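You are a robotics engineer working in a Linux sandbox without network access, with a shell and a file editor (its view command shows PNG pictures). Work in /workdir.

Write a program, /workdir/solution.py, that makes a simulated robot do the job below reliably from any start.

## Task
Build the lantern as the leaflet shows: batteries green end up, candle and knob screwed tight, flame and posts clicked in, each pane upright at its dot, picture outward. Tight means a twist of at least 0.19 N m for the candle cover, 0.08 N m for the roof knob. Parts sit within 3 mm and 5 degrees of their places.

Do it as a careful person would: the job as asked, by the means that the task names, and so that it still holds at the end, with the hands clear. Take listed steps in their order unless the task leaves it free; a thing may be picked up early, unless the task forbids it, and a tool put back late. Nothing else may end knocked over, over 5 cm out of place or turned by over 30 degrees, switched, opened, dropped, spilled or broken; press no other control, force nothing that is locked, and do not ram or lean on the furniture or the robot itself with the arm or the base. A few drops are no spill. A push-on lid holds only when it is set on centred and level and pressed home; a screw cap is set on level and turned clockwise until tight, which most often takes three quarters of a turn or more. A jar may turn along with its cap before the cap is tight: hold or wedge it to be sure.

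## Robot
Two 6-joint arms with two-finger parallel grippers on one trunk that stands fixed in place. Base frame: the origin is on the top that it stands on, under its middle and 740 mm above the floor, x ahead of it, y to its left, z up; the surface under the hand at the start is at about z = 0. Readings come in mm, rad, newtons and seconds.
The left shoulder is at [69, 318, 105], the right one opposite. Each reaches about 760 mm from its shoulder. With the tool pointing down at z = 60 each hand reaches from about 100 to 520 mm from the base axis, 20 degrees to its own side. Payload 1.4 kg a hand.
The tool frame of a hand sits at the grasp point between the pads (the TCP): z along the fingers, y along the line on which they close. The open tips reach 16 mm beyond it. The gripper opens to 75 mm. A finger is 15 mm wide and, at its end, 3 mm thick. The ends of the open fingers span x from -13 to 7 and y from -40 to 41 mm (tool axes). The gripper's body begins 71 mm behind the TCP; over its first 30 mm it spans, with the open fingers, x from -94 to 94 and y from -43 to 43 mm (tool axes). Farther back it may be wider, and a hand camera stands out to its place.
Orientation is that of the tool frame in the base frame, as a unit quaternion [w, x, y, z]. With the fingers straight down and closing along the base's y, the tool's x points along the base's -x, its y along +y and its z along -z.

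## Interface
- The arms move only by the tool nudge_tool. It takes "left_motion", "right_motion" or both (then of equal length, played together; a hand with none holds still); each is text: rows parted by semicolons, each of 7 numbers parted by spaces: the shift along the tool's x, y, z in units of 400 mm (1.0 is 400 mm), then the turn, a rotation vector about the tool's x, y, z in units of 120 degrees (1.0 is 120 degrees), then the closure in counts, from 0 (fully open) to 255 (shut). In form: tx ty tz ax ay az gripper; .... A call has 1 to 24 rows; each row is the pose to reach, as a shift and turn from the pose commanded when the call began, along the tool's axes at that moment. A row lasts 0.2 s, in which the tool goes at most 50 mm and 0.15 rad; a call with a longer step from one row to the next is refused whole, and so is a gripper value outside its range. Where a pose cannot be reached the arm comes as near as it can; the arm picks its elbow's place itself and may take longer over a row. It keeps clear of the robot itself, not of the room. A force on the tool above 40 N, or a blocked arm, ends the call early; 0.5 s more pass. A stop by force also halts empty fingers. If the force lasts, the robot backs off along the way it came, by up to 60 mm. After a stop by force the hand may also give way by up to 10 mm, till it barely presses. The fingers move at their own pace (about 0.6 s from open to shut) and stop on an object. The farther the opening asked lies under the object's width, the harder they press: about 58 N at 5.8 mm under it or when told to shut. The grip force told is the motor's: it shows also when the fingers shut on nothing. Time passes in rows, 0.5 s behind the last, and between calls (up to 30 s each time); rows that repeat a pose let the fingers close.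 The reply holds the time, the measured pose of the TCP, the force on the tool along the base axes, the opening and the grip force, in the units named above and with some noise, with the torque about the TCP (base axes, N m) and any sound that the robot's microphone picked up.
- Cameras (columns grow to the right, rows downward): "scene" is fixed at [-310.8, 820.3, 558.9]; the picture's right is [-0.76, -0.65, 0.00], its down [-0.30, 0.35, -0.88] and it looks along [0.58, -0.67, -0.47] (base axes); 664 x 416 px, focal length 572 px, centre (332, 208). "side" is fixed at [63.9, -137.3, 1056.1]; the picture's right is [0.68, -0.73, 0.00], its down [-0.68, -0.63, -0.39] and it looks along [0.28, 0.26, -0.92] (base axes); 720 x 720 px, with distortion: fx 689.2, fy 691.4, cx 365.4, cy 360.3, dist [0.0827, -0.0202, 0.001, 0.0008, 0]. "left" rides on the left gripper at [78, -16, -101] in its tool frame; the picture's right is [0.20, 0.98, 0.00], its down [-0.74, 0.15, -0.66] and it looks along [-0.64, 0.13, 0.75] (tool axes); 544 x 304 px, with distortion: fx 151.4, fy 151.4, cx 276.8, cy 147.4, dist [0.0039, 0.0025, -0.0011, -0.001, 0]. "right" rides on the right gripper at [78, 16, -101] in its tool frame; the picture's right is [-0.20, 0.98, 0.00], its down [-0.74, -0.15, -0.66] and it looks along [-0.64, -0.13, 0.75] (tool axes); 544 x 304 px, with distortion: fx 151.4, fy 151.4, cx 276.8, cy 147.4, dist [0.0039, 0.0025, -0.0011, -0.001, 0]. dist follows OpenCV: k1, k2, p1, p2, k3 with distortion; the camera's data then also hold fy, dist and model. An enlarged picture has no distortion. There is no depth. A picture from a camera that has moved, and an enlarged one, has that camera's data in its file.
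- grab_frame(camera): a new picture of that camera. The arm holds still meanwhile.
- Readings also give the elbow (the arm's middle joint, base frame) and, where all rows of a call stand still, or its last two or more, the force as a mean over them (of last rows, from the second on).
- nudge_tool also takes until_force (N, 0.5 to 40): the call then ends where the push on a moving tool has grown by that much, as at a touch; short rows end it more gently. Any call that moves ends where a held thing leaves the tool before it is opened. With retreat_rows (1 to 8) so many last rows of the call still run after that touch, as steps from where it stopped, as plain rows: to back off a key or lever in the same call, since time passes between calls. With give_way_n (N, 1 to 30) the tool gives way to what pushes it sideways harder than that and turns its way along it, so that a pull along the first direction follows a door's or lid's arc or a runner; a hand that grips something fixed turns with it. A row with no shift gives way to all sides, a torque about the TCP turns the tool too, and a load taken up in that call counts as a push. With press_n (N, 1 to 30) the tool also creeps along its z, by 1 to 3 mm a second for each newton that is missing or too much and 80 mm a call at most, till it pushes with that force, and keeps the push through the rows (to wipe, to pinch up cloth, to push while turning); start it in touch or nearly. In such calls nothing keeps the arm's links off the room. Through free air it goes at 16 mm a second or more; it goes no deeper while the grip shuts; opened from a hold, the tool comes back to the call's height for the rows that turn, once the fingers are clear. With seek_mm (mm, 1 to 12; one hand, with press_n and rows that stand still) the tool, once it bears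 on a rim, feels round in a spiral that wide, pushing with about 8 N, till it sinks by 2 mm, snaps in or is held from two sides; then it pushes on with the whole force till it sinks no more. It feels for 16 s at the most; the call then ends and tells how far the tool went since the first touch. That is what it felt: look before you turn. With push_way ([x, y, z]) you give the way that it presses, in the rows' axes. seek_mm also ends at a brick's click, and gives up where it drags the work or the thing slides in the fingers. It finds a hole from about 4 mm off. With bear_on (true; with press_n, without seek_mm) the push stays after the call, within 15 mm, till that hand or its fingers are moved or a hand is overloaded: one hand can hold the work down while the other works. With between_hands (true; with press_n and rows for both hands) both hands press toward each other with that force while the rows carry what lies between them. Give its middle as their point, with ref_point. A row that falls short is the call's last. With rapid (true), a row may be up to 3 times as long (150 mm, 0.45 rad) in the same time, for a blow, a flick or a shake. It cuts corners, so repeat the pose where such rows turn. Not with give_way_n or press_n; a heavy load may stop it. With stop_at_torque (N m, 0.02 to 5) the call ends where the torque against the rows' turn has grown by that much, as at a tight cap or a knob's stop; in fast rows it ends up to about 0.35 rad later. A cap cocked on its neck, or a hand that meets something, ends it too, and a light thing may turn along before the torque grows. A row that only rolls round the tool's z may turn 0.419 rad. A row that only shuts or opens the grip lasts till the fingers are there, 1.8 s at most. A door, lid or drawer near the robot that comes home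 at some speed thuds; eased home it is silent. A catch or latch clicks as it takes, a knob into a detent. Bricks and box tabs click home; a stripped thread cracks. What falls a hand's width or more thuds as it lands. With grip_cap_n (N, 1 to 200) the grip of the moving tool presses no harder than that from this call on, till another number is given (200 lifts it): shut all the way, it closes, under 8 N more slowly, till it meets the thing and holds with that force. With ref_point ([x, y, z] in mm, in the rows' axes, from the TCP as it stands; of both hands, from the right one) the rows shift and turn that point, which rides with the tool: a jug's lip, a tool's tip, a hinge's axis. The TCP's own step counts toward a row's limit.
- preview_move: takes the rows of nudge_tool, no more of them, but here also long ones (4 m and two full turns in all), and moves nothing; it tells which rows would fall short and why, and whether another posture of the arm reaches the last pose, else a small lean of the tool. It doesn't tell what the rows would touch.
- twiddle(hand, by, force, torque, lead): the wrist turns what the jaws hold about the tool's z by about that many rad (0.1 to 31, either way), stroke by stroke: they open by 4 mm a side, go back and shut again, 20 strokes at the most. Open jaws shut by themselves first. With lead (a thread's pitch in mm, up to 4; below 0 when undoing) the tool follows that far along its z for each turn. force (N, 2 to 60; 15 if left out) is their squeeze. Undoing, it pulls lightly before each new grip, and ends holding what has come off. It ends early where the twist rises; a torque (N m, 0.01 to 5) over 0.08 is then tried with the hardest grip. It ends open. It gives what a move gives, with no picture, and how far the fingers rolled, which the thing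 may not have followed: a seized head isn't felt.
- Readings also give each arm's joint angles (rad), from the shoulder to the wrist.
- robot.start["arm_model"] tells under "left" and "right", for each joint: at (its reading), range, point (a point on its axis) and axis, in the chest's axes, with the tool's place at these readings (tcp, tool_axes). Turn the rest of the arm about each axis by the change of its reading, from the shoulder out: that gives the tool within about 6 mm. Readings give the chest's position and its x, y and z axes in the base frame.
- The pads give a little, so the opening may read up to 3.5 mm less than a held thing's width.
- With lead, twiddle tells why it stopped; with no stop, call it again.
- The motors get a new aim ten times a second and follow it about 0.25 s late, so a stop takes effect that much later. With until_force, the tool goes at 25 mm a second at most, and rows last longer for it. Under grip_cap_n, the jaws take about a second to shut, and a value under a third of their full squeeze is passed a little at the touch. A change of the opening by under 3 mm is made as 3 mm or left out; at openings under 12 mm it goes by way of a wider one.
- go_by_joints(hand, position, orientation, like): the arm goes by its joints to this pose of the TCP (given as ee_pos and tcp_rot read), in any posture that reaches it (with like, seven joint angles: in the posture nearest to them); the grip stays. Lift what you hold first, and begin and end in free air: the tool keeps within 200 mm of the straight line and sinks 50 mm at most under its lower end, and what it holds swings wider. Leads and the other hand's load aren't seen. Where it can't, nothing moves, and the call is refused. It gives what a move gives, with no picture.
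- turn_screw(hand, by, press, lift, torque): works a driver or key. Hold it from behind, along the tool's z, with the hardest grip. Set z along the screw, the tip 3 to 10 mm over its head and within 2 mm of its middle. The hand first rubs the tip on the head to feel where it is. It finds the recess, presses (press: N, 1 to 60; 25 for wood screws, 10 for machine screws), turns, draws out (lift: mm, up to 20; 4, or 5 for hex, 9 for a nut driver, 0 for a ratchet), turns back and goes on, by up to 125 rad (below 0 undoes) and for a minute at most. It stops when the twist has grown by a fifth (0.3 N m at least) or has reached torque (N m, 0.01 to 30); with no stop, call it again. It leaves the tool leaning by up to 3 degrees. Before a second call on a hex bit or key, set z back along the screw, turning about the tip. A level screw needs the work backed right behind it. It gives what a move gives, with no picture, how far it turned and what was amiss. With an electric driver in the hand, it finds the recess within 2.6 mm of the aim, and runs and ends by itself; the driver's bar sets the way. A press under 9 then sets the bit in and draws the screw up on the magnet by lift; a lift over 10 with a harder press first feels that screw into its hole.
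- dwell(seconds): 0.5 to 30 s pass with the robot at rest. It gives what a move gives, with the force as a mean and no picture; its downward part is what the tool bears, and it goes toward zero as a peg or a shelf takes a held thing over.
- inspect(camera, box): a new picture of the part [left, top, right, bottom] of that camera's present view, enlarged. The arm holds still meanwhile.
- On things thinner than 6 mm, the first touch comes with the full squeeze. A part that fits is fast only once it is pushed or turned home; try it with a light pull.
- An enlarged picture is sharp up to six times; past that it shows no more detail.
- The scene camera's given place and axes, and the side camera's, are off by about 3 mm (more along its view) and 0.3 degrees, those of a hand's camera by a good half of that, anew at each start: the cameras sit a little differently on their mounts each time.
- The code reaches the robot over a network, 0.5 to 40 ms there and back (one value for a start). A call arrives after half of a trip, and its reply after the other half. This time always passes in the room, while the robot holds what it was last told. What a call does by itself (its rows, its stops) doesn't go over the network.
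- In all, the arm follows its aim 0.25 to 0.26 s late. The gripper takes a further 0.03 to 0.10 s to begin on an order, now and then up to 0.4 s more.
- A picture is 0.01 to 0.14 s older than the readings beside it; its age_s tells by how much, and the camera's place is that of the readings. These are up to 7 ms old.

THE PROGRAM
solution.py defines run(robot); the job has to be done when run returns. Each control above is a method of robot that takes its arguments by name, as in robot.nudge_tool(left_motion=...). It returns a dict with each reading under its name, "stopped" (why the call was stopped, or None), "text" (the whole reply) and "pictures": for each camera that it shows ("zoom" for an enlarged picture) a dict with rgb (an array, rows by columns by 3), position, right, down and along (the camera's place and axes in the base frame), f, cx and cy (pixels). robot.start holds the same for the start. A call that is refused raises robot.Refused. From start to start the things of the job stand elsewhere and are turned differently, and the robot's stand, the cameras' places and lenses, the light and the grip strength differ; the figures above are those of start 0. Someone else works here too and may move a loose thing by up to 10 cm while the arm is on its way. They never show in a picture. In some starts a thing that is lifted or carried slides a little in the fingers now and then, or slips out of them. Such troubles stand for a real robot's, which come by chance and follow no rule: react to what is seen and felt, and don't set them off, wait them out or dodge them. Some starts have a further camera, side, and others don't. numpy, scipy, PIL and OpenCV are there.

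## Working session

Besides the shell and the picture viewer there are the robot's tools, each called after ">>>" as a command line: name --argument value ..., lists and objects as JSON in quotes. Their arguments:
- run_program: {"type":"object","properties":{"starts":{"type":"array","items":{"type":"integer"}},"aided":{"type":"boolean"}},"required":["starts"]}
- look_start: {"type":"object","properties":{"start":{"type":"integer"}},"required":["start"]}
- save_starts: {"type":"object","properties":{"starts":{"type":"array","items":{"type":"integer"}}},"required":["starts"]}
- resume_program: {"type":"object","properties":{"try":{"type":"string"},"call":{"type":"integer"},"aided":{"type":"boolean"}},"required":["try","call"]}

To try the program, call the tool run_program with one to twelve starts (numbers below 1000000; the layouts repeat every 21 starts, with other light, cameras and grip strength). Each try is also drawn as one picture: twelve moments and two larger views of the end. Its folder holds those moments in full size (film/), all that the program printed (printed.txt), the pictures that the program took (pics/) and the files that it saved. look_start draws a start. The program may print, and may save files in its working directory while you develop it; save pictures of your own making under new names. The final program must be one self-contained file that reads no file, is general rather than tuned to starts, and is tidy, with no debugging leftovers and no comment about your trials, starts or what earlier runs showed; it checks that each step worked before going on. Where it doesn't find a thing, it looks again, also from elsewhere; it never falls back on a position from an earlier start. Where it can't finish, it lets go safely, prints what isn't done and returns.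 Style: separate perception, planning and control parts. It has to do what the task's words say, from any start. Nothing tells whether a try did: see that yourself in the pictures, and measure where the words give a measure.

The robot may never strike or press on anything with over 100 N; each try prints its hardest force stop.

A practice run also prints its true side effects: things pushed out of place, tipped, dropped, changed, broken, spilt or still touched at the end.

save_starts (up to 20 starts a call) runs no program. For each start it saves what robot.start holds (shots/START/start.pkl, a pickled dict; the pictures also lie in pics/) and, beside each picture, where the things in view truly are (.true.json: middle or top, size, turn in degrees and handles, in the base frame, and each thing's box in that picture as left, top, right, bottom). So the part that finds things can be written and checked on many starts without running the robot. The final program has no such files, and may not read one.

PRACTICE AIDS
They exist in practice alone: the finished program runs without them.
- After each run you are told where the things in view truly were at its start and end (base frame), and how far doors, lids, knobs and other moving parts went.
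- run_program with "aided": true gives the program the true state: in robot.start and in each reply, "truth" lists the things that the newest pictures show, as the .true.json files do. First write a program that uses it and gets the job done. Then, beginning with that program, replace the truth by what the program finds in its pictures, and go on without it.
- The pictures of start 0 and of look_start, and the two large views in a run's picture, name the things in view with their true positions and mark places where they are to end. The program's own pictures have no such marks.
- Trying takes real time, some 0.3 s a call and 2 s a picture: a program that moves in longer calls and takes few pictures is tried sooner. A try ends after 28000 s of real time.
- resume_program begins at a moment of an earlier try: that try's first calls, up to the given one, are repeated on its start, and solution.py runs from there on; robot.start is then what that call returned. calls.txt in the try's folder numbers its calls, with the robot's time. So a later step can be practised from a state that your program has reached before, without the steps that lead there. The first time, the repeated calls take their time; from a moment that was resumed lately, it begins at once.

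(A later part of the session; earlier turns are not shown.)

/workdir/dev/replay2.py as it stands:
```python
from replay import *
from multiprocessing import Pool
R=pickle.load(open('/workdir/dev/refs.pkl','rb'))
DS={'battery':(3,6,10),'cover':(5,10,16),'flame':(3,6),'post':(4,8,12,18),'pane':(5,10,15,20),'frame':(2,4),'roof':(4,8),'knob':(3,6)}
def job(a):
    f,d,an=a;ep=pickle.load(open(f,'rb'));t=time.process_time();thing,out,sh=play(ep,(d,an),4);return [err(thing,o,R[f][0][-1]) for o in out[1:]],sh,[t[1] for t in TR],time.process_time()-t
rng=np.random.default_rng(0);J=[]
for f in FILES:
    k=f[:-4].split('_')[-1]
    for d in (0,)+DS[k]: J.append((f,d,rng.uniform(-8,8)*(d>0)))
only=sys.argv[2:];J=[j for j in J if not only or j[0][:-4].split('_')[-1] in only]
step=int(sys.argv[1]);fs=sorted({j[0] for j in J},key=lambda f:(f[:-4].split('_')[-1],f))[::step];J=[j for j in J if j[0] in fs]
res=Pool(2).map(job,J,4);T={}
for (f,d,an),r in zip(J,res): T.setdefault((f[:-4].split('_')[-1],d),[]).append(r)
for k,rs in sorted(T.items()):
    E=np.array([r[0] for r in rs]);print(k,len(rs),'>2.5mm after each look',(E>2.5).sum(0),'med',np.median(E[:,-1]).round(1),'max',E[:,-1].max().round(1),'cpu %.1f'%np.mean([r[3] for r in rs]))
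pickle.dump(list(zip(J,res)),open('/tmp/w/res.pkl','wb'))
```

```bash
cd /workdir && cat src/f_belief.py
```

```text
# ============================================================================
# Perception: the belief about arms, cameras and things
# ============================================================================

class Thing:
    """Something with an uncertain pose on its parent: a hand, another thing, or the table (None)."""

    def __init__(self, kind, local, parent=None):
        self.kind, self.local, self.parent = kind, local, parent
        self.slot, self.sightings, self.votes = None, [], np.zeros(4)
        self.lost, self.fixed, self.tried, self.home = False, False, [], None


def root_of(thing):
    return thing if thing is None or thing.parent is None or thing.parent in HANDS else root_of(thing.parent)


def spreads(sideways=0.0, upward=0.0, tilt=0.0, yaw=0.0):
    return vec(sideways, sideways, upward, tilt, tilt, yaw)


class Belief:
    """One Kalman filter over the poses of all things and cameras, and the errors of the joints.

    A joint's error is the sum of: an offset, a bend under weight, play taken up by weight, play
    taken up by the last motion, and two leftovers that fade as the joint moves far or a little.
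    """

    JOINT_SPREADS = np.array([[0.045] * 6, [0, 0.002, 0.002, 0.01, 0.01, 0], [0, 0.004, 0.004, 0.004, 0.003, 0.002],
                              [0.001] + [0.0007] * 5, [0.0035] * 6, [0.0013] + [0.0008] * 5])
    PLAY = vec(0.0023, 0.0005, 0.0005, 0.0005, 0.0006, 0.0005)
    FADES = {4: 0.4, 5: 0.005}

    def __init__(self, start):
        self.x, self.P = np.zeros(0), np.zeros((0, 0))
        self.things, self.cameras, self.feet, self.fingers, self.joint_slots = [], {}, {}, {}, {}
        self.q, self.opening, self.lash, self.features, self.spare = {}, {}, {}, {}, []
        self.fixtures, self.wariness = FIXTURES + UNSEEN, 0.0
        for hand in HANDS:
            self.feet[hand] = self._enter(Thing(None, arm_foot(hand)), vec(7, 7, 5, 0.015, 0.015, 0.002))
            self.joint_slots[hand] = self._grow(self.JOINT_SPREADS.ravel())
            self.x[self.joint_slots[hand]][18:24] = -self.PLAY
            self.fingers[hand] = {side: self._enter(Thing(FINGER_KINDS[side], shift(), hand), spreads(0.15, 0.15, 0.002, 0.002))
                                  for side in (-1, 1)}
            self.q[hand], self.lash[hand] = joints_of(hand, start), np.zeros(6)
        self.read(start)
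        for name, picture in start["pictures"].items():
            told = View(name, picture).told
            if name in HANDS:
                camera = Thing(None, inverse(tool_pose(arm_foot(name), self.q[name])) @ told, name)
                self.cameras[name] = self._enter(camera, vec(2, 2, 2.5, 0.005, 0.005, 0.005))
            else:
                self.cameras[name] = self._enter(Thing(None, told), vec(3, 3, 5, 0.005, 0.005, 0.005))

    def _grow(self, spread):
        slot = slice(len(self.x), len(self.x) + len(spread))
        self.x = np.concatenate([self.x, np.zeros(len(spread))])
        self.P = np.pad(self.P, (0, len(spread)))
        self.P[slot, slot] = np.diag(np.square(spread))
        return slot

    def _enter(self, thing, spread):
        thing.slot = self._grow(spread)
        return thing

    def add(self, kind, T, spread, parent=None, axes=None):
        thing = Thing(kind, T)
        thing.slot = self.spare.pop() if self.spare else self._grow(np.zeros(6))
        self.things.append(thing)
        self.put(thing, T, spread, parent, axes)
        return thing

    def family(self, thing):
        """A thing, and all that rides on it."""
        return [thing] + [member for t in self.things if t.parent is thing for member in self.family(t)]

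    def drop(self, thing):
        for member in self.family(thing):
            self.things.remove(member)
            self.spare.append(member.slot)

    def snapshot(self):
        return self.x.copy(), self.P.copy(), [(t, t.parent, t.local) for t in self.things]

    def restore(self, snapshot):
        self.x, self.P, things = snapshot
        for thing, parent, local in things:
            thing.parent, thing.local = parent, local

    def read(self, reading, approach=None):
        """Takes in the arms' readings; approach holds, by hand, the posture that the arm last came from."""
        for hand in HANDS:
            for q in ([approach[hand]] if approach and hand in approach else []) + [joints_of(hand, reading)]:
                self._turn_joints(hand, q)
            self.features[hand] = self._features(hand, self.q[hand])
            self.opening[hand] = float(reading[hand + "_width"])
            for side, finger in self.fingers[hand].items():
                finger.local = shift(0, side * self.opening[hand] / 2, 0)

    def _turn_joints(self, hand, q):
        moved = np.abs(q - self.q[hand])
        self.q[hand], self.lash[hand] = q, self._lash(hand, q)
        for row, fade in self.FADES.items():
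            at = self.joint_slots[hand].start + 6 * row + np.arange(6)
            kept = np.exp(-(moved + min(moved.max(), 0.004)) / fade)
            self.x[at] *= kept
            self.P[at] *= kept[:, None]
            self.P[:, at] *= kept
            self.P[at, at] += (1 - kept ** 2) * self.JOINT_SPREADS[row] ** 2

    def _lash(self, hand, q):
        """To which side each joint's play is taken up after a move to this read posture, from -1 to 1."""
        play = np.maximum(-self.x[self.joint_slots[hand]][18:24], 0.001)
        return np.clip(self.lash[hand] + (q - self.q[hand]) / play, -1, 1)

    def _features(self, hand, q, kept=(1.0, 1.0)):
        torque = joint_screws(arm_foot(hand), q)[1]
        terms = np.ones(6), torque, np.tanh(torque / 0.05), self._lash(hand, q), np.ones(6) * kept[0], np.ones(6) * kept[1]
        return np.hstack([np.diag(term) for term in terms])

    def joint_error(self, hand, q=None):
        """True less read angles: now, or as expected in another read posture."""
        features = self.features[hand]
        if q is not None:
            features = self._features(hand, q, [np.exp(-np.abs(q - self.q[hand]) / fade) for fade in self.FADES.values()])
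        return features @ self.x[self.joint_slots[hand]]

    def posture(self, hand):
        return self.q[hand] + self.joint_error(hand)

    def reading_for(self, hand, posture):
        """The reading at which the arm will truly have this posture."""
        q = posture - self.joint_error(hand)
        for _ in range(4):
            q = posture - self.joint_error(hand, q)
        return q

    def frame(self, node, x=None):
        """The pose of a thing or of a hand's tool in the base frame, for this state."""
        x = self.x if x is None else x
        if node is None:
            return np.eye(4)
        if node in HANDS:
            return tool_pose(self.frame(self.feet[node], x), self.q[node] + self.features[node] @ x[self.joint_slots[node]])
        return self.frame(node.parent, x) @ node.local @ nudge_of(x[node.slot])

    def foot(self, hand):
        return self.frame(self.feet[hand])

    def held(self, hand):
        return next((thing for thing in self.things if thing.parent == hand), None)

    def _slope(self, node):
        """How the node's frame moves with the state, as twists in the base frame."""
        if node is None:
            return np.zeros((6, len(self.x)))
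        if node in HANDS:
            J = self._slope(self.feet[node])
            J[:, self.joint_slots[node]] = joint_screws(self.foot(node), self.posture(node))[0] @ self.features[node]
        else:
            J = self._slope(node.parent)
            J[:, node.slot] = adjoint(self.frame(node))
        return J

    def slope(self, node, other, at):
        """How the node moves against the other with the state, as twists in the frame at."""
        return adjoint(inverse(at)) @ (self._slope(node) - self._slope(other))

    def doubt(self, node, other, point):
        """The spread of a point of the node against the other, along the base axes and about them."""
        G = self.slope(node, other, shift(*point))
        return np.sqrt(np.maximum(np.diag(G @ self.P @ G.T), 0))

    def put(self, thing, T, spread, parent=None, axes=None):
        """Forgets where a thing was; it is now at T, with this spread along the given axes."""
        thing.parent, thing.local = parent, inverse(self.frame(parent)) @ T
        self.x[thing.slot], self.P[thing.slot], self.P[:, thing.slot] = 0, 0, 0
        self.loosen(thing, spread, axes)

    def loosen(self, thing, spread, axes=None):
        """Allows for a thing having moved by this much, along the base axes or along and about given ones."""
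        T = self.frame(thing)
        A = adjoint(inverse(T) @ (pose(None, T[:3, 3]) if axes is None else axes)) * spread
        self.P[thing.slot, thing.slot] += A @ A.T

    def jolt(self, thing, much=1.0):
        """Allows for a thing having slid in the fingers, or with all that it is part of over the table."""
        root = root_of(thing)
        if root.parent in HANDS:
            self.loosen(root, much * vec(4, 0.5, 4, 0.04, 0.16, 0.03), self.frame(root.parent) @ shift(0, 0, 6))
        else:
            self.loosen(root, much * spreads(6, 0, 0, 0.1))

    def unsettle(self, thing):
        """Allows for a thing leaning in its seat."""
        self.loosen(thing, spreads(0.8, 2, 0.09, 0.05))

    def shake(self, hand):
        """Allows for an arm being off by more than usual in this posture."""
        at = self.joint_slots[hand].start + 24 + np.arange(6)
        self.P[at, at] += 0.012 ** 2

    def turn(self, thing, T):
        """Counts a thing's own axes as turned by T."""
        A = adjoint(inverse(T))
        thing.local = thing.local @ T
        self.P[thing.slot] = A @ self.P[thing.slot]
        self.P[:, thing.slot] = self.P[:, thing.slot] @ A.T

    def pin(self, thing, other, axes, spread):
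        """Takes in that a thing's pose against the other is right within this spread (infinite where unknown)."""
        known = np.isfinite(spread)
        G = self.slope(thing, other, axes)[known]
        K = np.linalg.solve(G @ self.P @ G.T + np.diag(spread[known] ** 2), G @ self.P).T
        self.correct(0, K @ G @ self.P)

    def correct(self, change, gain):
        self.x = self.x + change
        self.P = self.P - (gain + gain.T) / 2
        for thing in self.things:
            thing.local, self.x[thing.slot] = thing.local @ nudge_of(self.x[thing.slot]), 0

    def balls(self, hand):
        """The balls that fill an arm as it stands."""
        centres, radii = arm_balls(self.foot(hand), self.posture(hand)[None], hand_balls(hand, self.opening[hand]))
        return centres[0], radii
```

```bash
cd /workdir && cat src/k_skills.py
```

```text
# ============================================================================
# Control: handling parts
# ============================================================================

def squeezed(kind, T, tool, grip):
    """Where a thing at T ends when the fingers of this tool close on it; one that is met askew may stay half so."""
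    across = tool[:3, 1]
    T = about(apply(tool, (0, 0, 10)), turn_onto(T[:3, :3] @ (grip[:3, 1] * (1, 1, 0.5)), across)) @ T
    middle = apply(T, grip[:3, 3] if kind.folds else kind.holds[0][0])
    return shift(*across * ((tool[:3, 3] - middle) @ across)) @ T


class Worker:
    """Takes, carries and seats parts, looking before and after each move."""

    def __init__(self, belief, eyes, arms):
        self.belief, self.eyes, self.arms = belief, eyes, arms
        self.clicks_before, self.grip = 0, None

    # ---- looking

    def outline(self, thing):
        return apply(self.belief.frame(thing), np.vstack([thing.kind.corners, thing.kind.middle]))

    def check(self, cameras, thing, may_hide=False):
        """Looks at a thing, which has to be about where it is believed to be."""
        if self.eyes.look(cameras, [thing], self.outline(thing)).get(thing, may_hide) < Eyes.ENOUGH:
            raise Lost(thing)

    def watch(self, hand, point, things, postures_to_come):
        """Brings the other hand's camera to look at a point from the side."""
        belief, mate = self.belief, OTHER[hand]
        own = unit((self.eyes.eye(hand)[:3, 3] - point)[:2])

        def wish(offsets):
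            distance = np.linalg.norm(offsets, axis=1)
            return ((distance - 200) / 110) ** 2 + ((offsets[:, 2] / distance - 0.45) / 0.3) ** 2 + 1.5 * (unit(offsets[:, :2]) @ own) ** 2

        room = Room(belief, mate, other=np.vstack([belief.posture(hand), postures_to_come]))
        goal = viewpoint(self.eyes, mate, [point], wish, room, belief.balls(hand), things, 32.0)
        if goal is not None:
            self.arms.go(mate, goal)

    def study_joint(self, cameras, thing, seat):
        """Looks at a part together with what it goes into."""
        mouth = seat.place(self.belief) @ shift(0, 0, seat.mouths[0] + thing.kind.low[2])
        points = np.vstack([self.outline(thing), apply(mouth, ring(max(thing.kind.radius, 45), 0))])
        return self.eyes.look(cameras, [thing] + seat.marks, points, 10)

    def confirm(self, cameras, thing, seat, shares=()):
        """Studies a joint, and makes sure that both of its sides have been seen."""
        shares = dict(shares)
        for some in (cameras, ["scene", "side"]):
            for seen, share in self.study_joint(some, thing, seat).items():
                shares[seen] = max(share, shares.get(seen, 0))
            missing = [] if shares.get(thing, 0) >= Eyes.ENOUGH else [thing]
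            if max(shares.get(mark, 0) for mark in seat.marks) < Eyes.ENOUGH:
                missing.insert(0, root_of(seat.parent))
            if not missing:
                return
        raise Lost(missing[0])

    def offset(self, thing, seat):
        """How far a part is from its seat: sideways at its worst corner, and in height."""
        kind = thing.kind
        T = inverse(seat.place(self.belief)) @ self.belief.frame(thing)
        feet = kind.corners[::2] if kind.folds else vec(0, 0, kind.low[2])[None]
        moves = apply(T, feet) - feet
        return float(np.linalg.norm(moves[:, :2], axis=1).max()), float(moves[:, 2].mean())

    def seated(self, seat):
        aside, height = self.offset(seat.occupant, seat)
        return aside < 2 and abs(height) < 1.5 and tilt_of(self.belief.frame(seat.occupant)) < 3.5 * DEG

    def filled(self, seat):
        """Whether a part sits right in a seat, and has been made fast if the seat asks for that."""
        return seat.occupant is not None and (seat.fast or not (seat.clicks or seat.twist)) and self.seated(seat)

    def entered(self, seat):
        aside, height = self.offset(seat.occupant, seat)
        return aside < 2.5 and height < seat.mouths[-1] - 1.5 and (seat.clicks or tilt_of(self.belief.frame(seat.occupant)) < 8 * DEG)

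    def touched(self, thing, seat, much=1.0):
        """Allows for a part and the lantern having shifted in a contact."""
        self.belief.loosen(root_of(seat.parent), much * spreads(0.7, 0, 0, 0.01))
        if seat.parent.kind in (FRAME, ROOF):
            self.belief.loosen(seat.parent, much * spreads(0.2, 0.4, 0.003, 0.003))
        if thing.parent in HANDS:
            self.belief.loosen(thing, much * vec(0.4, 0.2, 0.4, 0.01, 0.02, 0.005), self.belief.frame(thing.parent) @ shift(0, 0, 6))

    # ---- taking and letting go

    def reach(self, hand, tool, opening=None):
        """Takes a hand to a pose, with the other one out of the way."""
        goal = self.arms.postures_for(hand, tool)[0]
        if travel(self.belief.posture(OTHER[hand]), REST) > 60:
            self.arms.go(OTHER[hand], REST)
        self.arms.go(hand, goal, opening)
        self.arms.learn_sag(hand)

    def straddle(self, thing, hand, grip):
        """Comes down on a thing by sight, with the fingers open."""
        belief, arms, kind = self.belief, self.arms, thing.kind

        def tool(height):
            return raised(belief.foot(hand), belief.frame(thing) @ grip, height)

        hover = float(hover_for(kind, belief.frame(thing), tool(0)))
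        opening = grasp_costs(belief, hand, thing, tool(0))[1]
        thing.tried.append(tool(0))
        self.reach(hand, tool(hover), opening)
        self.check([hand], thing)
        for height in (hover - 10, 10):
            arms.hover(hand, tool(height))
            self.check([hand], thing, may_hide=True)
        for way in ((8, 0), (0,), (0,)):
            arms.creep(hand, *(tool(height) for height in way), step=4)
            self.eyes.look([hand], [thing], self.outline(thing))
            miss = apply(inverse(tool(0)) @ belief.frame(hand), (0, 0, 8)) - (0, 0, 8)
            trace("miss", miss.round(1))
            if math.hypot(miss[0], miss[2]) < 3.5 and abs(miss[1]) < 5:
                return
            if norm(miss) > 6:
                break
        raise Trouble(f"the fingers do not come down round the {kind.name}")

    def grasp(self, thing, hand, grip):
        self.straddle(thing, hand, grip)
        self.shut(thing, hand)

    def shut(self, thing, hand):
        self.arms.set_opening(hand, 0)
        if abs(self.belief.opening[hand] - thing.kind.width + 1.5) > 3.5:
            raise Lost(thing)

    def take_hold(self, thing, hand, grip):
        """Takes in that a thing now rides between the fingers."""
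        belief = self.belief
        T, self.grip = squeezed(thing.kind, belief.frame(thing), belief.frame(hand), grip), grip
        belief.put(thing, T, vec(0.7, 0.15, 0.7, 0.01, 0.03, 0.01), hand, belief.frame(hand) @ shift(0, 0, 6))
        belief.loosen(thing, abs(grip[2, 1]) * spreads(3, 0, 0, 0.5), shift(*apply(T, thing.kind.middle)))

    def lift(self, hand, height):
        self.arms.hover(hand, *(raised(self.belief.foot(hand), self.belief.frame(hand), z) for z in (16, height)), step=9)

    def take_up(self, thing, hand, grip):
        """Lifts a thing on which the fingers have shut, and looks how it hangs."""
        self.take_hold(thing, hand, grip)
        self.lift(hand, 40)
        self.belief.jolt(thing, 0.3)
        self.eyes.look([hand], [thing], self.outline(thing))

    def pick(self, thing, hand, grip):
        self.grasp(thing, hand, grip)
        thing.home = thing.home or (thing.parent, thing.local)
        self.take_up(thing, hand, grip)

    def let_go(self, thing, hand):
        """Opens the fingers and lifts them clear of a thing."""
        self.arms.set_opening(hand, release_for(thing.kind))
        self.lift(hand, float(hover_for(thing.kind, self.belief.frame(thing), self.belief.frame(hand))))

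    def leave_in(self, thing, seat, height):
        """Takes in that a part now stands in its seat, at about this height."""
        self.belief.put(thing, seat.place(self.belief) @ shift(0, 0, height), spreads(0.6, 3, 0.02, 0.015), seat.parent)
        seat.occupant = thing

    def release(self, thing, seat):
        """Leaves a held part in its seat, and looks how it sits there."""
        hand = thing.parent
        self.leave_in(thing, seat, max(self.offset(thing, seat)[1], 0))
        self.arms.relax(hand)
        self.let_go(thing, hand)
        self.touched(thing, seat)
        self.confirm([hand, OTHER[hand]], thing, seat)

    def withdraw(self, hand):
        """Lifts a hand straight up, with its fingers open if they hold nothing, until it is clear of things."""
        belief, arms = self.belief, self.arms
        if not belief.held(hand) and arms.closure[hand] == 255:
            arms.set_opening(hand, belief.opening[hand] + 14)
        room, tool = Room(belief, hand), belief.frame(hand)
        Q = eased_postures(room.foot, [shift(0, 0, z) @ tool for z in range(0, 160, 10)], room.error)
        Q = Q[:max(np.argmin(np.append(room.slack(Q) > 0.0, False)), 1)]
        gaps = room.clearance(np.nan_to_num(Q), 0.5)
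        rise = 10 * np.argmax(np.minimum(gaps, 20))
        if rise:
            arms.line(hand, shift(0, 0, rise) @ tool, step=8)

    def find_in_hand(self, thing):
        """Looks how a thing has slid in the fingers."""
        for much in (1.0, 2.0):
            self.belief.jolt(thing, much)
            if self.eyes.look([thing.parent], [thing], self.outline(thing), 25).get(thing, 0) >= Eyes.ENOUGH:
                return
        raise Lost(thing)

    # ---- seating

    def tool_for(self, thing, seat, height):
        return seat.place(self.belief) @ shift(0, 0, height) @ inverse(thing.local)

    def approach(self, thing, seat):
        """Brings a held part over its seat, turned as suits the arm, with the other hand watching."""
        belief, hand, kind, top = self.belief, thing.parent, thing.kind, seat.mouths[0]
        cost = turn_costs(belief, thing, seat)
        if not np.isfinite(cost).any():
            raise Trouble(f"the {kind.name} cannot reach its seat in this grip")
        seat.local = seat.local @ likenesses(kind)[cost.argmin()]
        self.reach(hand, self.tool_for(thing, seat, top + 14))
        self.touched(thing, seat, 2)
        shares = self.study_joint([hand], thing, seat)
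        lower = postures(belief.foot(hand), np.array([self.tool_for(thing, seat, z) for z in (0, top / 2)]))
        self.watch(hand, apply(seat.place(belief), (0, 0, top + kind.low[2])), [thing, seat.parent], lower)
        self.confirm([OTHER[hand]], thing, seat, shares)

    def gauge(self, thing, seat, touched=0.0):
        """Looks with both hands' cameras how far a held part is from its seat, after a contact that was so hard."""
        self.touched(thing, seat, touched)
        self.study_joint([thing.parent, OTHER[thing.parent]], thing, seat)
        return self.offset(thing, seat)

    def aim(self, thing, seat, mouth):
        """Brings a held part to hang just over an opening, well centred. Tells its height."""
        self.arms.hover(thing.parent, self.tool_for(thing, seat, mouth + 4.5), step=8)
        for leeway in (0.0, 0.15, 0.3, 1.5, 3.0):
            aside, height = self.gauge(thing, seat)
            trace("aim", (aside, height - mouth))
            if aside < seat.play + leeway and height < mouth + 6.5 + 3 * leeway:
                return height
            self.arms.creep(thing.parent, self.tool_for(thing, seat, mouth + 3))
        raise Trouble(f"the {thing.kind.name} cannot be brought over its seat")

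    def enter(self, thing, seat, mouth):
        """Feels a held part into an opening, lifting and aiming anew when it lands on the rim."""
        arms, hand, snug = self.arms, thing.parent, thing.kind in (FLAME, KNOB)
        for _ in range(8):
            height = self.aim(thing, seat, mouth)
            arms.creep(hand, self.tool_for(thing, seat, height - 0.5), self.tool_for(thing, seat, mouth - 4.5))
            for newtons in (0, 4, 8):
                if newtons:
                    arms.press(hand, apply(self.belief.frame(thing), (0, 0, 0)), newtons)
                aside, height = self.gauge(thing, seat, 1)
                trace("down", newtons, (aside, height - mouth))
                if height < mouth - 2.5 and aside < 2.5:
                    return
                if snug and (height < mouth - 0.8 and aside < 1.2 or newtons == 8 and aside < 0.6):
                    return
                if aside > seat.play + 0.8:
                    break
        raise Trouble(f"the {thing.kind.name} does not go in")

    def lower(self, thing, seat, goal):
        """Slides a part that has entered down to this height."""
        height = self.offset(thing, seat)[1]
        while height > goal + 30:
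            self.arms.line(thing.parent, self.tool_for(thing, seat, height - 28), step=5)
            before, height = height, self.gauge(thing, seat, 1)[1]
            trace("lower", self.offset(thing, seat))
            if height > before - 8:
                raise Trouble(f"the {thing.kind.name} is stuck")
        self.arms.line(thing.parent, self.tool_for(thing, seat, goal), step=4)

    def push_home(self, thing, seat):
        """Pushes a held part down, harder each time, until it has clicked or has come to its floor."""
        arms, hand = self.arms, thing.parent
        for newtons in (12, 20, 27, 33) if seat.clicks else (3, 8, 16):
            if seat.clicks and tilt_of(self.belief.frame(thing)) > 4 * DEG:
                arms.creep(hand, self.tool_for(thing, seat, self.offset(thing, seat)[1]))
            stopped = arms.press(hand, apply(self.belief.frame(thing), (0, 0, 0)), newtons)
            arms.relax(hand)
            height, clicked = self.gauge(thing, seat, 2)[1], arms.clicks > self.clicks_before
            trace("push", newtons, self.offset(thing, seat), clicked, round(tilt_of(self.belief.frame(thing)) / DEG))
            if height < 1.5 and (clicked or not seat.clicks) or height < 0.5 and newtons > 30:
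                return True
            if stopped:
                break
        return False

    def fasten(self, thing, seat):
        """Pushes or screws home a held part that is in its seat, and lets go of it."""
        seat.fast = False
        thing.tried.append(self.belief.frame(thing.parent))
        try:
            seat.fast = self.screw(thing, seat) if seat.twist else self.push_home(thing, seat)
        finally:
            if thing.parent in HANDS:
                self.release(thing, seat)

    def insert(self, thing, seat):
        """Takes a held part all the way into its seat, and leaves it there."""
        self.approach(thing, seat)
        self.clicks_before = self.arms.clicks
        for mouth in seat.mouths:
            if mouth != seat.mouths[0]:
                self.lower(thing, seat, mouth + 8)
            self.enter(thing, seat, mouth)
        if not seat.clicks and not seat.twist or self.offset(thing, seat)[1] > 7:
            self.lower(thing, seat, -2)
        self.fasten(thing, seat)

    def refit(self, thing, seat, hand, grip):
        """Takes hold again of a part that is in its seat but not home, and fastens it."""
        belief = self.belief
        T = belief.frame(thing)
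        lower = postures(belief.foot(hand), np.array([shift(0, 0, z) @ T @ grip for z in (0, 40)]))
        self.grasp(thing, hand, grip)
        self.take_hold(thing, hand, grip)
        seat.local = seat.local @ turn_z(yaw_of(inverse(seat.place(belief)) @ belief.frame(thing)) * (thing.kind.folds == 0))
        self.clicks_before = self.arms.clicks
        try:
            self.watch(hand, T[:3, 3], [thing, seat.parent], lower)
        finally:
            self.fasten(thing, seat)

    def stand(self, thing, tool):
        """Lowers a held part onto the table, with the tool about at this pose."""
        belief, arms, hand, kind = self.belief, self.arms, thing.parent, thing.kind

        def above(height):
            return shift(0, 0, height) @ on_table(kind, tool @ thing.local) @ inverse(thing.local)

        self.reach(hand, above(30))
        self.eyes.look([hand], [thing], self.outline(thing))
        arms.hover(hand, above(7))
        arms.line(hand, above(-2.5), step=2)
        arms.relax(hand)
        T = belief.frame(thing)
        belief.put(thing, on_table(kind, T if tilt_of(T) > 0.7 else flattened(T)), spreads(3, 0.3, 0.02, 0.06))

    def set_down(self, thing, tool):
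        """Leaves a held part on the table."""
        hand = thing.parent
        self.stand(thing, tool)
        self.let_go(thing, hand)
        self.check([hand], thing)

    def straighten(self, thing, tool):
        """Rests a part that has slid in the fingers on the table, and takes it again as it was taken at first."""
        hand = thing.parent
        self.stand(thing, tool)
        self.arms.set_opening(hand, release_for(thing.kind))
        self.eyes.look([hand], [thing], self.outline(thing))
        self.arms.creep(hand, self.belief.frame(thing) @ self.grip, step=4)
        self.shut(thing, hand)
        self.take_up(thing, hand, self.grip)

    def square_up(self, thing, hand, grip):
        """Turns a lying part that is met askew by nearly shutting the fingers on it; a squeeze might shoot it away."""
        belief, kind = self.belief, thing.kind
        self.straddle(thing, hand, grip)
        for gap in (12, 7, 2):
            self.arms.set_opening(hand, kind.width + gap)
        belief.put(thing, on_table(kind, squeezed(kind, belief.frame(thing), belief.frame(hand), grip)), spreads(4, 0.3, 0.02, 0.4))
        self.let_go(thing, hand)
        self.check([hand], thing)

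    def shift_over(self, thing, hand, grip, tool):
        """Moves a part to another place on the table."""
        if abs(grip[2, 1]) > 0.55:
            return self.square_up(thing, hand, grip)
        self.pick(thing, hand, grip)
        self.set_down(thing, tool)

    # ---- turning

    def arc(self, tool, centre, angle, room, proven=0.0):
        """Poses of a tool round an upright axis, as far toward this angle as the arm has room or has proven to have."""
        steps = np.arange(1, int(abs(angle) / 0.1) + 1) * math.copysign(0.1, angle)
        tools = shift(*centre) @ turns(2, steps) @ shift(*-centre) @ tool
        Q = postures(room.foot, tools)
        own, slack = room.own_gap(np.nan_to_num(Q)), room.slack(Q)
        able = (slack > 0.05) & (Q[:, 2] > 0.5) & (room.clearance(np.nan_to_num(Q)) > 2) & (own >= np.minimum(own[:1], 16))
        passable = able | (np.abs(steps) < proven) & (slack > 0.01)
        ends = np.flatnonzero(able[:np.argmin(np.append(passable, False))])
        return tools[:ends.max(initial=-1) + 1]

    def regrip(self, thing, seat, room, gone):
        """Lets go of a part on its thread, after having turned it so far, and takes it again as far back as the arm goes."""
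        belief, arms, hand = self.belief, self.arms, thing.parent

        def facing():
            T = belief.frame(thing)
            return T @ turn_z(yaw_of(inverse(T) @ belief.frame(hand) @ inverse(self.grip)))

        arms.relax(hand)
        belief.put(thing, seat.place(belief) @ shift(0, 0, self.offset(thing, seat)[1]), spreads(0.2, 0.4, 0.005), seat.parent)
        seat.occupant = thing
        arms.set_opening(hand, open_for(thing.kind))
        T = facing()
        tools = self.arc(T @ self.grip, T[:3, 3], 4.2, room, gone)
        if len(tools):
            self.arms.swing(hand, tools, T[:3, 3])
        self.touched(thing, seat)
        self.confirm([OTHER[hand], hand], thing, seat)
        thing.local = inverse(belief.frame(seat.parent)) @ facing()
        arms.creep(hand, belief.frame(thing) @ self.grip)
        self.shut(thing, hand)
        self.take_hold(thing, hand, self.grip)

    def screw(self, thing, seat):
        """Turns a held part down its thread until it stands still under the seat's twist.

        The hand's push holds the lantern on the table, so the twist stays below what turns the lantern along.
        It gives up a grip in which the arm has hardly any room to turn.
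        """
        belief, hand, base = self.belief, thing.parent, root_of(seat.parent)
        room = Room(belief, hand, open_for(thing.kind), ignore=[thing])
        firm = 45 * seat.twist - 2
        newtons, turned, height = 4.0, [0.0], self.offset(thing, seat)[1]
        while sum(turned) < 25 + 70 / seat.pitch and newtons < firm + 13:
            centre, free = belief.frame(thing)[:3, 3], ((height - 0.6) / seat.pitch - 0.25) * 2 * math.pi
            span = 0.25 if newtons >= firm else np.clip(free / 2, 0.5, 4.2)
            tools = self.arc(belief.frame(hand), centre, -span - 0.01, room)
            stroke, stopped = 0.1 * len(tools), None
            if len(tools) >= 2:
                turned[-1] += stroke
                before, dragged = inverse(belief.frame(base)) @ belief.frame(thing), 0.3 * stroke * (stroke < 0.8)
                stopped = self.arms.swing(hand, tools, centre, newtons)
                felt = self.arms.reply[hand + "_ft_torque"][2]
                belief.put(base, belief.frame(base) @ turn_z(-dragged), spreads(1.5, 0.1, 0.002, max(dragged, 0.05)))
                self.touched(thing, seat)
                self.confirm([OTHER[hand], hand], thing, seat)
                gained = stroke + wrap(yaw_of(before) - yaw_of(inverse(belief.frame(base)) @ belief.frame(thing)) - stroke)
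                height = self.offset(thing, seat)[1]
                trace("screw", (stroke, gained, felt, height))
                if gained < 0.3 * stroke and not stopped:
                    if newtons >= firm and (felt >= seat.twist or newtons > firm + 3):
                        return height < 1.1
                    newtons = max(newtons + 4, firm)
                elif height < 0.3 * seat.pitch - 0.1 or gained < 0.7 * stroke:
                    newtons = max(newtons, firm)
            if stopped or stroke < span - 0.1:
                if len(turned) > 3 and sum(turned[-3:]) < 0.9:
                    break
                self.regrip(thing, seat, room, 0.0 if stopped else turned[-1])
                turned.append(0.0)
        return False

    def slide(self, base, handles, goal):
        """Slides the lantern over the table to a pose, by one of the handles."""
        belief, arms = self.belief, self.arms
        for stretch in range(5):
            distance, angle = gap_between(belief.frame(base), goal)
            if distance < 10 and angle < 0.12:
                return
            hand, handle, grip, path = plan_slide(belief, base, handles, goal)
            if hand is None and stretch:
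                return
            if hand is None:
                raise Trouble("the lantern cannot be slid")
            self.grasp(handle, hand, grip)
            start, tool = belief.frame(base), belief.frame(hand)
            self.arms.swing(hand, path @ inverse(path[0]) @ tool, tool[:3, 3])
            arms.relax(hand)
            belief.put(base, flattened(belief.frame(hand) @ inverse(tool) @ start), spreads(3, 0.1, 0.002, 0.04))
            self.let_go(handle, hand)
            self.check([hand, "scene"], base)
            trace("slid", gap_between(belief.frame(base), goal))
```

```bash
cd /workdir && cat src/m_job.py && cat src/e_fit.py
```

```text
# ============================================================================
# The job
# ============================================================================

def leaflet_steps(base):
    """The seats in the order of the leaflet's steps. A seat is made up once the earlier ones are filled."""
    for name, x in (("middle", 0), ("second", -1), ("third", 1)):
        yield Seat(BATTERY, base, shift(x * CELL_PITCH, 0, CELL_FLOOR), (14,), 0.6, [base], name=f"{name} battery")
    cover = Seat(COVER, base, shift(0, 0, BASE_TOP), (51, 14), 1.0, [base], twist=0.38, pitch=3.0)
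    yield cover
    yield Seat(FLAME, cover.occupant, shift(0, 0, 55), (7,), 0.5, [cover.occupant, base], clicks=True)
    marks = [base]
    for k, (x, y) in enumerate(CORNERS):
        post = Seat(POST, base, shift(x * POST_PITCH, y * POST_PITCH, BASE_TOP), (12,), 0.9, [base], clicks=True, name=f"post {k + 1}")
        yield post
        marks.append(post.occupant)
    for k, colour in enumerate(SIDES):
        yield Seat(PANES[colour], base, turn_z(k * math.pi / 2) @ shift(0, -POST_PITCH, BASE_TOP), (110,), 1.5, marks)
    frame = Seat(FRAME, base, shift(0, 0, POST_TOP), (7,), 1.1, marks)
    yield frame
    roof = Seat(ROOF, frame.occupant, shift(0, 0, 1.5), (6.5,), 1.4, [frame.occupant] + marks)
    yield roof
    yield Seat(KNOB, roof.occupant, shift(0, 0, 62.2), (7.5,), 0.6, [roof.occupant], twist=0.2, pitch=0.95)


class Job:
    """Works through the leaflet, one checked step after the other."""

    def __init__(self, robot):
        self.belief = Belief(robot.start)
        self.eyes, self.arms = Eyes(robot, self.belief), Arms(robot, self.belief)
        self.worker, self.scout = Worker(self.belief, self.eyes, self.arms), Scout(self.belief, self.eyes, self.arms)
        self.base, self.area, self.doing = None, None, "finding the parts"

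    def build(self):
        self.prepare()
        for seat in leaflet_steps(self.base):
            self.doing = seat.name
            self.complete(seat)

    def prepare(self):
        self.scout.survey()
        finder = self.scout.finder
        self.base = finder.loose(BASE)[0]
        spots = np.array([self.belief.frame(t)[:3, 3] * (1, 1, 0) for t in self.belief.things if t.kind is not BAR])
        self.area = Solid(np.vstack([spots - 9 * UP, spots + 9 * UP]))
        trace("found", [(t.kind.name, self.belief.frame(t)[:3, 3].round().tolist(), round(finder.merit(t), 1)) for t in finder.loose()])

    def in_hand(self):
        return self.belief.held("left") or self.belief.held("right")

    def complete(self, seat):
        """Keeps at one step until its part sits right."""
        troubles, self.belief.wariness = [], 0.0
        for _ in range(16):
            try:
                if troubles and not troubles[-1].mended:
                    self.mend(troubles[-1], seat)
                if self.worker.filled(seat):
                    trace("DONE", self.doing, self.worker.offset(seat.occupant, seat))
                    seat.occupant.fixed = True
                    return self.belief.put(seat.occupant, seat.place(self.belief), spreads(0.25, 0.25, 0.004, 0.004), seat.parent)
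                self.advance(seat)
            except (Trouble, self.arms.robot.Refused) as trouble:
                trace("TROUBLE", self.doing, repr(trouble))
                troubles.append(trouble if isinstance(trouble, Trouble) else Trouble(trouble))
                if len(troubles) > 7:
                    raise
        raise Trouble(f"the {seat.name} does not come to sit right")

    def supply(self, kind):
        """The parts of a kind that are still to be built in."""
        things = [t for t in self.belief.things if t.kind is kind and root_of(t) is not self.base]
        if not things:
            raise Trouble(f"no {kind.name} is left")
        if all(root_of(t).lost for t in things):
            raise Lost(root_of(things[0]))
        return [t for t in things if not root_of(t).lost]

    def resting_place(self, thing):
        """Where a held part can be left as it hangs: cost and the tool's pose there."""
        return plan_rest(self.belief, thing, pose(self.belief.frame(thing)[:3, :3]), [], self.area)

    def options(self, seat):
        """The moves that lead toward filling an empty seat: cost, skill and its arguments."""
        belief, worker, kind, held = self.belief, self.worker, seat.kind, self.in_hand()
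        if held:
            thing, cost, options = held, np.inf, [(turn_costs(belief, held, seat).min() + RISKY, worker.insert, (held, seat))]
            if kind is not FLAME and np.isfinite(seat_costs(belief, held.parent, held, seat, worker.grip[None])[0]):
                effort, tool = plan_rest(belief, held, shift(), [worker.grip], self.area)
                options.append((effort, worker.straighten, (held, tool)))
            if kind is not POST and kind not in PANES.values():
                effort, tool = self.resting_place(held)
                options.append((effort + 4, worker.set_down, (held, tool)))
        else:
            (cost, hand, grip), thing = min(((plan_transfer(belief, t, seat), t) for t in self.supply(kind)), key=lambda plan: plan[0][0])
            cost += crowding(belief, self.base)
            options = [(cost, worker.pick, (thing, hand, grip))]
        parts = belief.family(self.base)
        handles = [t for t in parts if t.kind is POST] or [t for t in parts if t.kind is COVER]
        if cost > 2.5 and handles and kind not in (FRAME, ROOF, KNOB):
            effort, goal = plan_lantern(belief, self.base, thing, seat, self.area)
            options.append((effort, worker.slide, (self.base, handles, goal)))
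        if cost > 4 and thing.parent is None and kind not in PANES.values():
            effort, *stopover = plan_stopover(belief, thing, seat, self.area)
            options.append((effort + 2, worker.shift_over, (thing, *stopover)))
        return [option for option in options if np.isfinite(option[0])]

    def advance(self, seat):
        """Makes the next move toward filling a seat."""
        worker, held = self.worker, self.in_hand()
        if held and seat.moves[-2:] != [worker.insert] * 2 and np.isfinite(turn_costs(self.belief, held, seat)).any():
            seat.moves.append(worker.insert)
            return worker.insert(held, seat)
        if seat.occupant:
            thing, seat.fast = seat.occupant, False
            cost, hand, grip = plan_regrip(self.belief, thing, seat)
            trace("again", seat.name, cost, worker.offset(thing, seat))
            if not np.isfinite(cost):
                raise Trouble(f"no grip on the {seat.name}")
            if worker.entered(seat):
                return worker.refit(thing, seat, hand, grip)
            worker.pick(thing, hand, grip)
            seat.occupant = None
            return None
        options = sorted(self.options(seat), key=lambda option: option[0] + 3 * seat.moves.count(option[1]))
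        trace("plan", seat.name, [(o[1].__name__, round(float(o[0]), 1)) for o in options], *[(o[2][1], round(180 - tilt_of(o[2][2]) / DEG)) for o in options[:1] if o[1] in (worker.pick, worker.shift_over)])
        if not options:
            raise Trouble(f"no way to bring the {seat.name} to its seat")
        _, skill, arguments = options[0]
        seat.moves.append(skill)
        return skill(*arguments)

    def mend(self, trouble, seat):
        """Gets the hands clear after a trouble, and finds again what was lost in it."""
        belief, worker, thing = self.belief, self.worker, getattr(trouble, "thing", None)
        if isinstance(trouble, Dropped) and thing.parent in HANDS:
            aside, height = worker.offset(thing, seat)
            if aside < 5 and height < seat.mouths[0] + 22:
                worker.leave_in(thing, seat, 0)
            elif thing.kind in PANES.values():
                rack, slot = thing.home
                belief.put(thing, belief.frame(rack) @ slot, spreads(2, 2, 0.05, 0.02), rack)
            else:
                self.give_up(thing, seat)
        for hand in HANDS:
            worker.withdraw(hand)
        if thing and root_of(thing).parent in HANDS:
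            worker.find_in_hand(thing)
        elif thing:
            self.scout.recover(root_of(thing))
            if thing.parent is not None and not self.scout.behold(thing) and not self.has_sunk(thing, seat):
                self.give_up(thing, seat)
                self.scout.recover(thing)
        trouble.mended = True

    def has_sunk(self, thing, seat):
        """Looks whether a part that was believed to stand high in its seat is at the bottom of it."""
        if thing is not seat.occupant or self.worker.offset(thing, seat)[1] < 3:
            return False
        self.worker.leave_in(thing, seat, 0)
        return self.scout.behold(thing)

    def give_up(self, thing, seat):
        """Takes in that a thing has fallen somewhere."""
        self.belief.put(thing, flattened(self.belief.frame(thing)), spreads(30, 0.2, 0.01, 1))
        thing.lost = True
        if seat.occupant is thing:
            seat.occupant, seat.fast = None, False

    def unload(self, hand):
        """Lays what a hand holds on a free spot of the table."""
        thing = self.belief.held(hand)
        if thing:
            cost, tool = self.resting_place(thing)
            if np.isfinite(cost):
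                self.worker.set_down(thing, tool)

    def leave(self):
        """Puts down whatever is held and takes both hands clear."""
        for hand in HANDS:
            for move in (self.worker.withdraw, self.unload, lambda h: self.arms.go(h, REST)):
                with contextlib.suppress(Trouble, self.arms.robot.Refused):
                    move(hand)


def run(robot):
    job = Job(robot)
    try:
        job.build()
    except (Trouble, robot.Refused) as trouble:
        print(f"Not done: {job.doing} and the steps after it ({trouble}).")
    else:
        print("The lantern is built.")
    job.leave()

# ============================================================================
# Perception: pictures, and fitting models to their edges
# ============================================================================

class View:
    """One picture, with its lens and the colour that the table top has in it."""

    def __init__(self, camera, picture, grey=None):
        self.camera = camera
        self.rgb = np.asarray(picture["rgb"]).astype(np.float32)
        self.height, self.width = self.rgb.shape[:2]
        axes = np.column_stack([picture["right"], picture["down"], picture["along"]]).astype(float)
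        self.told = pose(Rotation.from_matrix(axes).as_matrix(), picture["position"])
        self.focal = vec(picture["f"], picture.get("fy", picture["f"]))
        self.centre = vec(picture["cx"] - 0.5, picture["cy"] - 0.5)
        self.dist = np.array(picture["dist"], float) if picture.get("dist") is not None else np.zeros(5)
        self.table = np.zeros((0, 3))
        self.grey = np.log(np.median(self.rgb.reshape(-1, 3), axis=0) + 8) if grey is None else grey

    def trimmed(self, share):
        """Cuts this share off each side."""
        x, y = int(share * self.width), int(share * self.height)
        self.rgb, self.centre = np.ascontiguousarray(self.rgb[y:-y, x:-x]), self.centre - (x, y)
        self.height, self.width = self.rgb.shape[:2]
        return self

    def project(self, points):
        """Pixels of points in the camera's frame; points out of sight land far outside."""
        z = np.maximum(points[..., 2], 1e-6)
        x, y = points[..., 0] / z, points[..., 1] / z
        r2 = np.minimum(x * x + y * y, 6.0)
        k1, k2, p1, p2, k3 = self.dist
        wide = (x * x + y * y > 1.3 * ((self.width / self.focal[0]) ** 2 + (self.height / self.focal[1]) ** 2) / 4)
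        gain = 1 + r2 * (k1 + r2 * (k2 + r2 * k3))
        u = np.where(wide, x, x * gain + 2 * p1 * x * y + p2 * (r2 + 2 * x * x))
        v = np.where(wide, y, y * gain + p1 * (r2 + 2 * y * y) + 2 * p2 * x * y)
        pixels = np.stack([u, v], -1) * self.focal + self.centre
        return np.where(points[..., 2:3] > 5, np.clip(pixels, -1e4, 1e4), -1e4)

    def rays(self, pixels):
        """Directions in the camera's frame that belong to pixels."""
        K = np.array([[self.focal[0], 0, self.centre[0]], [0, self.focal[1], self.centre[1]], [0, 0, 1]])
        flat = cv2.undistortPoints(np.array(pixels, float).reshape(-1, 1, 2), K, self.dist).reshape(-1, 2)
        return unit(np.column_stack([flat, np.ones(len(flat))]))

    def inside(self, pixels, margin=1):
        u, v = pixels[..., 0], pixels[..., 1]
        return (u >= margin) & (v >= margin) & (u <= self.width - 1 - margin) & (v <= self.height - 1 - margin)

    def tones(self, rgb):
        """Brightness and hue against the table top, as the materials are listed."""
        L = np.log(np.maximum(rgb, 0) + 8) - self.grey.astype(np.float32)
        return np.stack([L.mean(-1), L[..., 0] - L[..., 1], L[..., 2] - L[..., 1]], -1)


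def likeness(tones, material, strictness=1.0):
    """How well tones suit a material (an index, or an array of them), from 0 to 1."""
    d2 = (((tones - MATERIAL_MEAN[material]) / MATERIAL_SPREAD[material]) ** 2).sum(-1)
    return (1 + d2 * (strictness / 6)) ** -3


def sample(image, pixels):
    """The image's values at an array of pixels."""
    flat = np.asarray(pixels, np.float32).reshape(-1, 2)
    size = len(flat)
    padded = np.zeros((-(-max(size, 1) // 512) * 512, 2), np.float32)
    padded[:size] = flat
    values = cv2.remap(image, padded.reshape(-1, 512, 2), None, cv2.INTER_LINEAR, borderMode=cv2.BORDER_REPLICATE)
    return values.reshape((-1,) + image.shape[2:])[:size].reshape(np.shape(pixels)[:-1] + image.shape[2:])


def hidden(points, bodies, balls=(np.zeros((0, 3)), np.zeros(0))):
    """Which points, in the camera's frame, lie behind one of the bodies (pose, solids, skin) or balls."""
    rays, (centres, radii) = unit(points), balls
    ahead = rays @ centres.T
    nearest = np.clip(ahead, 0, np.linalg.norm(points, axis=1)[:, None])
    covered = ((centres ** 2).sum(1) - 2 * nearest * ahead + nearest ** 2 < radii ** 2).any(1)
    for T, solids, skin in bodies:
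        back = inverse(T)
        for solid in solids:
            centre = T[:3, :3] @ solid.centre + T[:3, 3]
            near = ~covered & (centre @ centre - np.maximum(rays @ centre, 0) ** 2 < (solid.radius + 2 * abs(skin)) ** 2)
            if near.any():
                covered[near] = solid.hides(back[:3, 3], apply(back, points[near]), skin)
    return covered


class Trace:
    """The edges of one shape that one picture should show, and the edges found beside them."""

    CHOICES = 4

    def __init__(self, view, shape, T, bodies, balls):
        self.view, self.T = view, T
        rows = shape.edges(inverse(T)[:3, 3])
        points = apply(T, rows[:, 0:3])
        pixels = view.project(points)
        ahead = view.project(points + 0.1 * rows[:, 3:6] @ T[:3, :3].T) - pixels
        inward = view.project(points + 0.1 * rows[:, 6:9] @ T[:3, :3].T) - pixels
        normal = unit(ahead) @ np.array([[0, 1.0], [-1, 0]])
        normal *= -np.sign((normal * inward).sum(1))[:, None]
        keep = view.inside(pixels, 3) & (np.linalg.norm(ahead, axis=1) * points[:, 2] > 0.012 * view.focal[0])
        keep[keep] = ~hidden(points[keep], [(T, shape.solids, -0.35)] + bodies, balls)
        self.local, self.pixels, self.normal = rows[keep, 0:3], pixels[keep], normal[keep]
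        self.inner, self.outer = rows[keep, 9].astype(int), rows[keep, 10].astype(int)
        self.count = int(keep.sum())
        self.scale = view.focal[0] / np.maximum(points[keep, 2], 1.0)

    def moved(self, T):
        """How far each edge moves across itself, in pixels, if the shape has this pose."""
        return ((self.view.project(apply(T, self.local)) - self.pixels) * self.normal).sum(1)

    def search(self, reach):
        """Finds the likeliest edges within this many pixels across each sample."""
        view = self.view
        step = max(1.0, reach / 28)
        half = int(reach / step) + 4
        offsets = np.arange(-half, half + 1) * step
        line = self.pixels[:, None] + offsets[None, :, None] * self.normal[:, None]
        side = (self.normal @ np.array([[0, 1.0], [-1, 0]]))[:, None] * 1.2 * step
        image = view.rgb if step < 1.5 else cv2.GaussianBlur(view.rgb, (0, 0), 0.45 * step)
        rgb = (sample(image, line) + sample(image, line + side) + sample(image, line - side)) / 3
        slope = np.linalg.norm(rgb[:, 2:] - rgb[:, :-2], axis=-1)
        before = view.tones((rgb[:, 1:-5] + rgb[:, 0:-6]) / 2)
        after = view.tones((rgb[:, 5:-1] + rgb[:, 6:]) / 2)
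        low, mid, high = slope[:, 1:-3], slope[:, 2:-2], slope[:, 3:-1]
        contrast = np.linalg.norm((before - after) * vec(1.0, 1.8, 1.5), axis=-1)
        inner, outer = self.inner[:, None], self.outer[:, None]
        suits = likeness(before, inner) * (0.25 + 0.75 * likeness(after, outer))
        suits *= 1 - 0.6 * likeness(after, inner) / (likeness(after, inner) + likeness(before, inner) + 1e-6)
        merit = (mid >= low) * (mid > high) * suits * contrast ** 2 / (contrast ** 2 + 0.03) * mid / (mid + 6)
        merit *= view.inside(line[:, 3:-3], 1)
        best = np.argsort(-merit, axis=1)[:, :self.CHOICES]
        low, mid, high = (np.take_along_axis(a, best, 1) for a in (low, mid, high))
        fraction = np.clip(0.5 * (low - high) / np.minimum(low - 2 * mid + high, -1e-6), -0.5, 0.5)
        self.found = offsets[3:-3][best] + fraction * step
        self.merit = np.take_along_axis(merit, best, 1)
        self.step = step


class Fit:
    """Fits standardised unknowns, which start at zero with unit spread, to the edges in pictures.

    places(x) gives, for each sight (view, shape), the shape's pose in the camera's frame;
    screens(x) gives, for each sight, the bodies and the balls that may hide it.
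    """

    STRAY = 0.06

    def __init__(self, sights, places, screens, size):
        self.sights, self.places, self.screens = sights, places, screens
        self.x, self.cov = np.zeros(size), np.eye(size)
        rng = np.random.default_rng(1)
        for stage in range(5):
            if not self._trace():
                break
            spread = np.sqrt(((self.J @ self.cov) * self.J).sum(1))
            reach = float(np.clip(2.8 * np.percentile(spread, 85), 5, 110))
            self._search(reach)
            last = reach <= 5
            starts = np.zeros((1, size))
            if not last:
                draws = rng.standard_normal((60 if stage else 160, size)) @ np.linalg.cholesky(self.cov).T
                starts = np.vstack([starts, draws * rng.uniform(0.4, 1.5, (len(draws), 1))])
            self._settle(starts, max(reach / 7, 1.2), max(reach / 30, 0.7), last)
            if last and stage:
                break
        self._judge()

    def _trace(self):
        places, screens = self.places(self.x), self.screens(self.x)
        self.traces = [Trace(view, shape, T, *hide) for (view, shape), T, hide in zip(self.sights, places, screens)]
        self.live = [k for k, t in enumerate(self.traces) if t.count >= 3]
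        if not self.live:
            return False
        columns = []
        for axis in np.eye(len(self.x)):
            moved = self.places(self.x + 1e-3 * axis)
            columns.append(np.concatenate([self.traces[k].moved(moved[k]) for k in self.live]) * 1e3)
        self.J = np.column_stack(columns)
        return True

    def _search(self, reach):
        traces = [self.traces[k] for k in self.live]
        for trace in traces:
            trace.search(reach)
        self.found = np.vstack([t.found for t in traces])
        self.merit = np.vstack([t.merit for t in traces])
        self.noise = np.concatenate([np.hypot(1.2 * t.step, 0.45 * t.scale) for t in traces])

    def _shares(self, moves, width):
        miss = self.found[None] - moves[:, :, None]
        weight = self.merit * np.exp(-0.5 * np.minimum((miss / width) ** 2, 60))
        total = weight.sum(-1) + self.STRAY
        return weight / total[..., None], total

    def _settle(self, steps, wide, narrow, last):
        J, eye = self.J, np.eye(len(self.x))
        for k, width in enumerate(np.geomspace(wide, narrow, 8)):
            shares, total = self._shares(steps @ J.T, width)
            if k in (2, 5, 7):
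                merit = np.log(total).sum(1) * 0.25 - 0.5 * ((steps + self.x) ** 2).sum(1)
                keep = np.argsort(-merit)[:{2: 30, 5: 6, 7: 1}[k]]
                steps, shares = steps[keep], shares[keep]
            trust = 1 / np.maximum(self.noise, 1.5 * width) ** 2
            weights = shares.sum(-1) * trust
            H = (J.T[None] * weights[:, None, :]) @ J + eye
            pull = ((shares * self.found).sum(-1) * trust) @ J - self.x
            steps = np.linalg.solve(H, pull[..., None])[..., 0]
        self.x = self.x + steps[0]
        self.cov = np.linalg.inv(H[0] if last else (H[0] - eye) / 3 + eye)
        self.moves = J @ steps[0]

    def _judge(self):
        """For each sight: how many samples it has, the share of them that met an edge, and that share by the edges' merit.

        The score counts the samples that met an edge, less something for unlikely unknowns.
        """
        self.counts = [t.count for t in self.traces]
        self.support, self.quality = [0.0] * len(self.traces), [0.0] * len(self.traces)
        at = 0
        for k in self.live:
            t = self.traces[k]
            miss = np.abs(t.found - self.moves[at:at + t.count, None])
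            merit = (t.merit * (miss < np.maximum(1.2, 0.4 * t.scale)[:, None])).max(1)
            t.met = merit > self.STRAY
            self.support[k], self.quality[k] = float(t.met.mean()), float(np.minimum(merit / 0.3, 1).mean())
            at += t.count
        self.score = np.dot(self.support, self.counts) - 0.25 * self.x @ self.x
```

```bash
cd /workdir/dev && sed -i 's/return \[err(thing,o,R\[f\]\[0\]\[-1\]) for o in out\[1:\]\],sh/return [err(thing,o,R[f][0][-1]) for o in (out[1:]+out[-1:]*4)[:4]],sh/' replay2.py && time python replay2.py 2 post pane
```

```text
('pane', 0) 16 >2.5mm after each look [3 0 0 0] med 0.0 max 0.2 cpu 0.5
('pane', 5) 16 >2.5mm after each look [16  5  4  2] med 1.3 max 5.5 cpu 0.7
('pane', 10) 16 >2.5mm after each look [15  3  2  2] med 0.5 max 14.2 cpu 0.8
('pane', 15) 16 >2.5mm after each look [16  6  5  3] med 0.5 max 29.3 cpu 0.9
('pane', 20) 16 >2.5mm after each look [16  9  9  8] med 3.8 max 36.6 cpu 1.1
('post', 0) 16 >2.5mm after each look [0 0 0 0] med 0.1 max 0.3 cpu 0.2
('post', 4) 16 >2.5mm after each look [9 4 1 1] med 0.3 max 9.5 cpu 0.3
('post', 8) 16 >2.5mm after each look [11  7  4  3] med 0.4 max 10.4 cpu 0.3
('post', 12) 16 >2.5mm after each look [16 16 16 16] med 11.2 max 13.5 cpu 0.4
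('post', 18) 16 >2.5mm after each look [16 16 16 16] med 17.1 max 20.6 cpu 0.4
real	0m46.829s
user	1m30.807s
sys	0m0.635s
```

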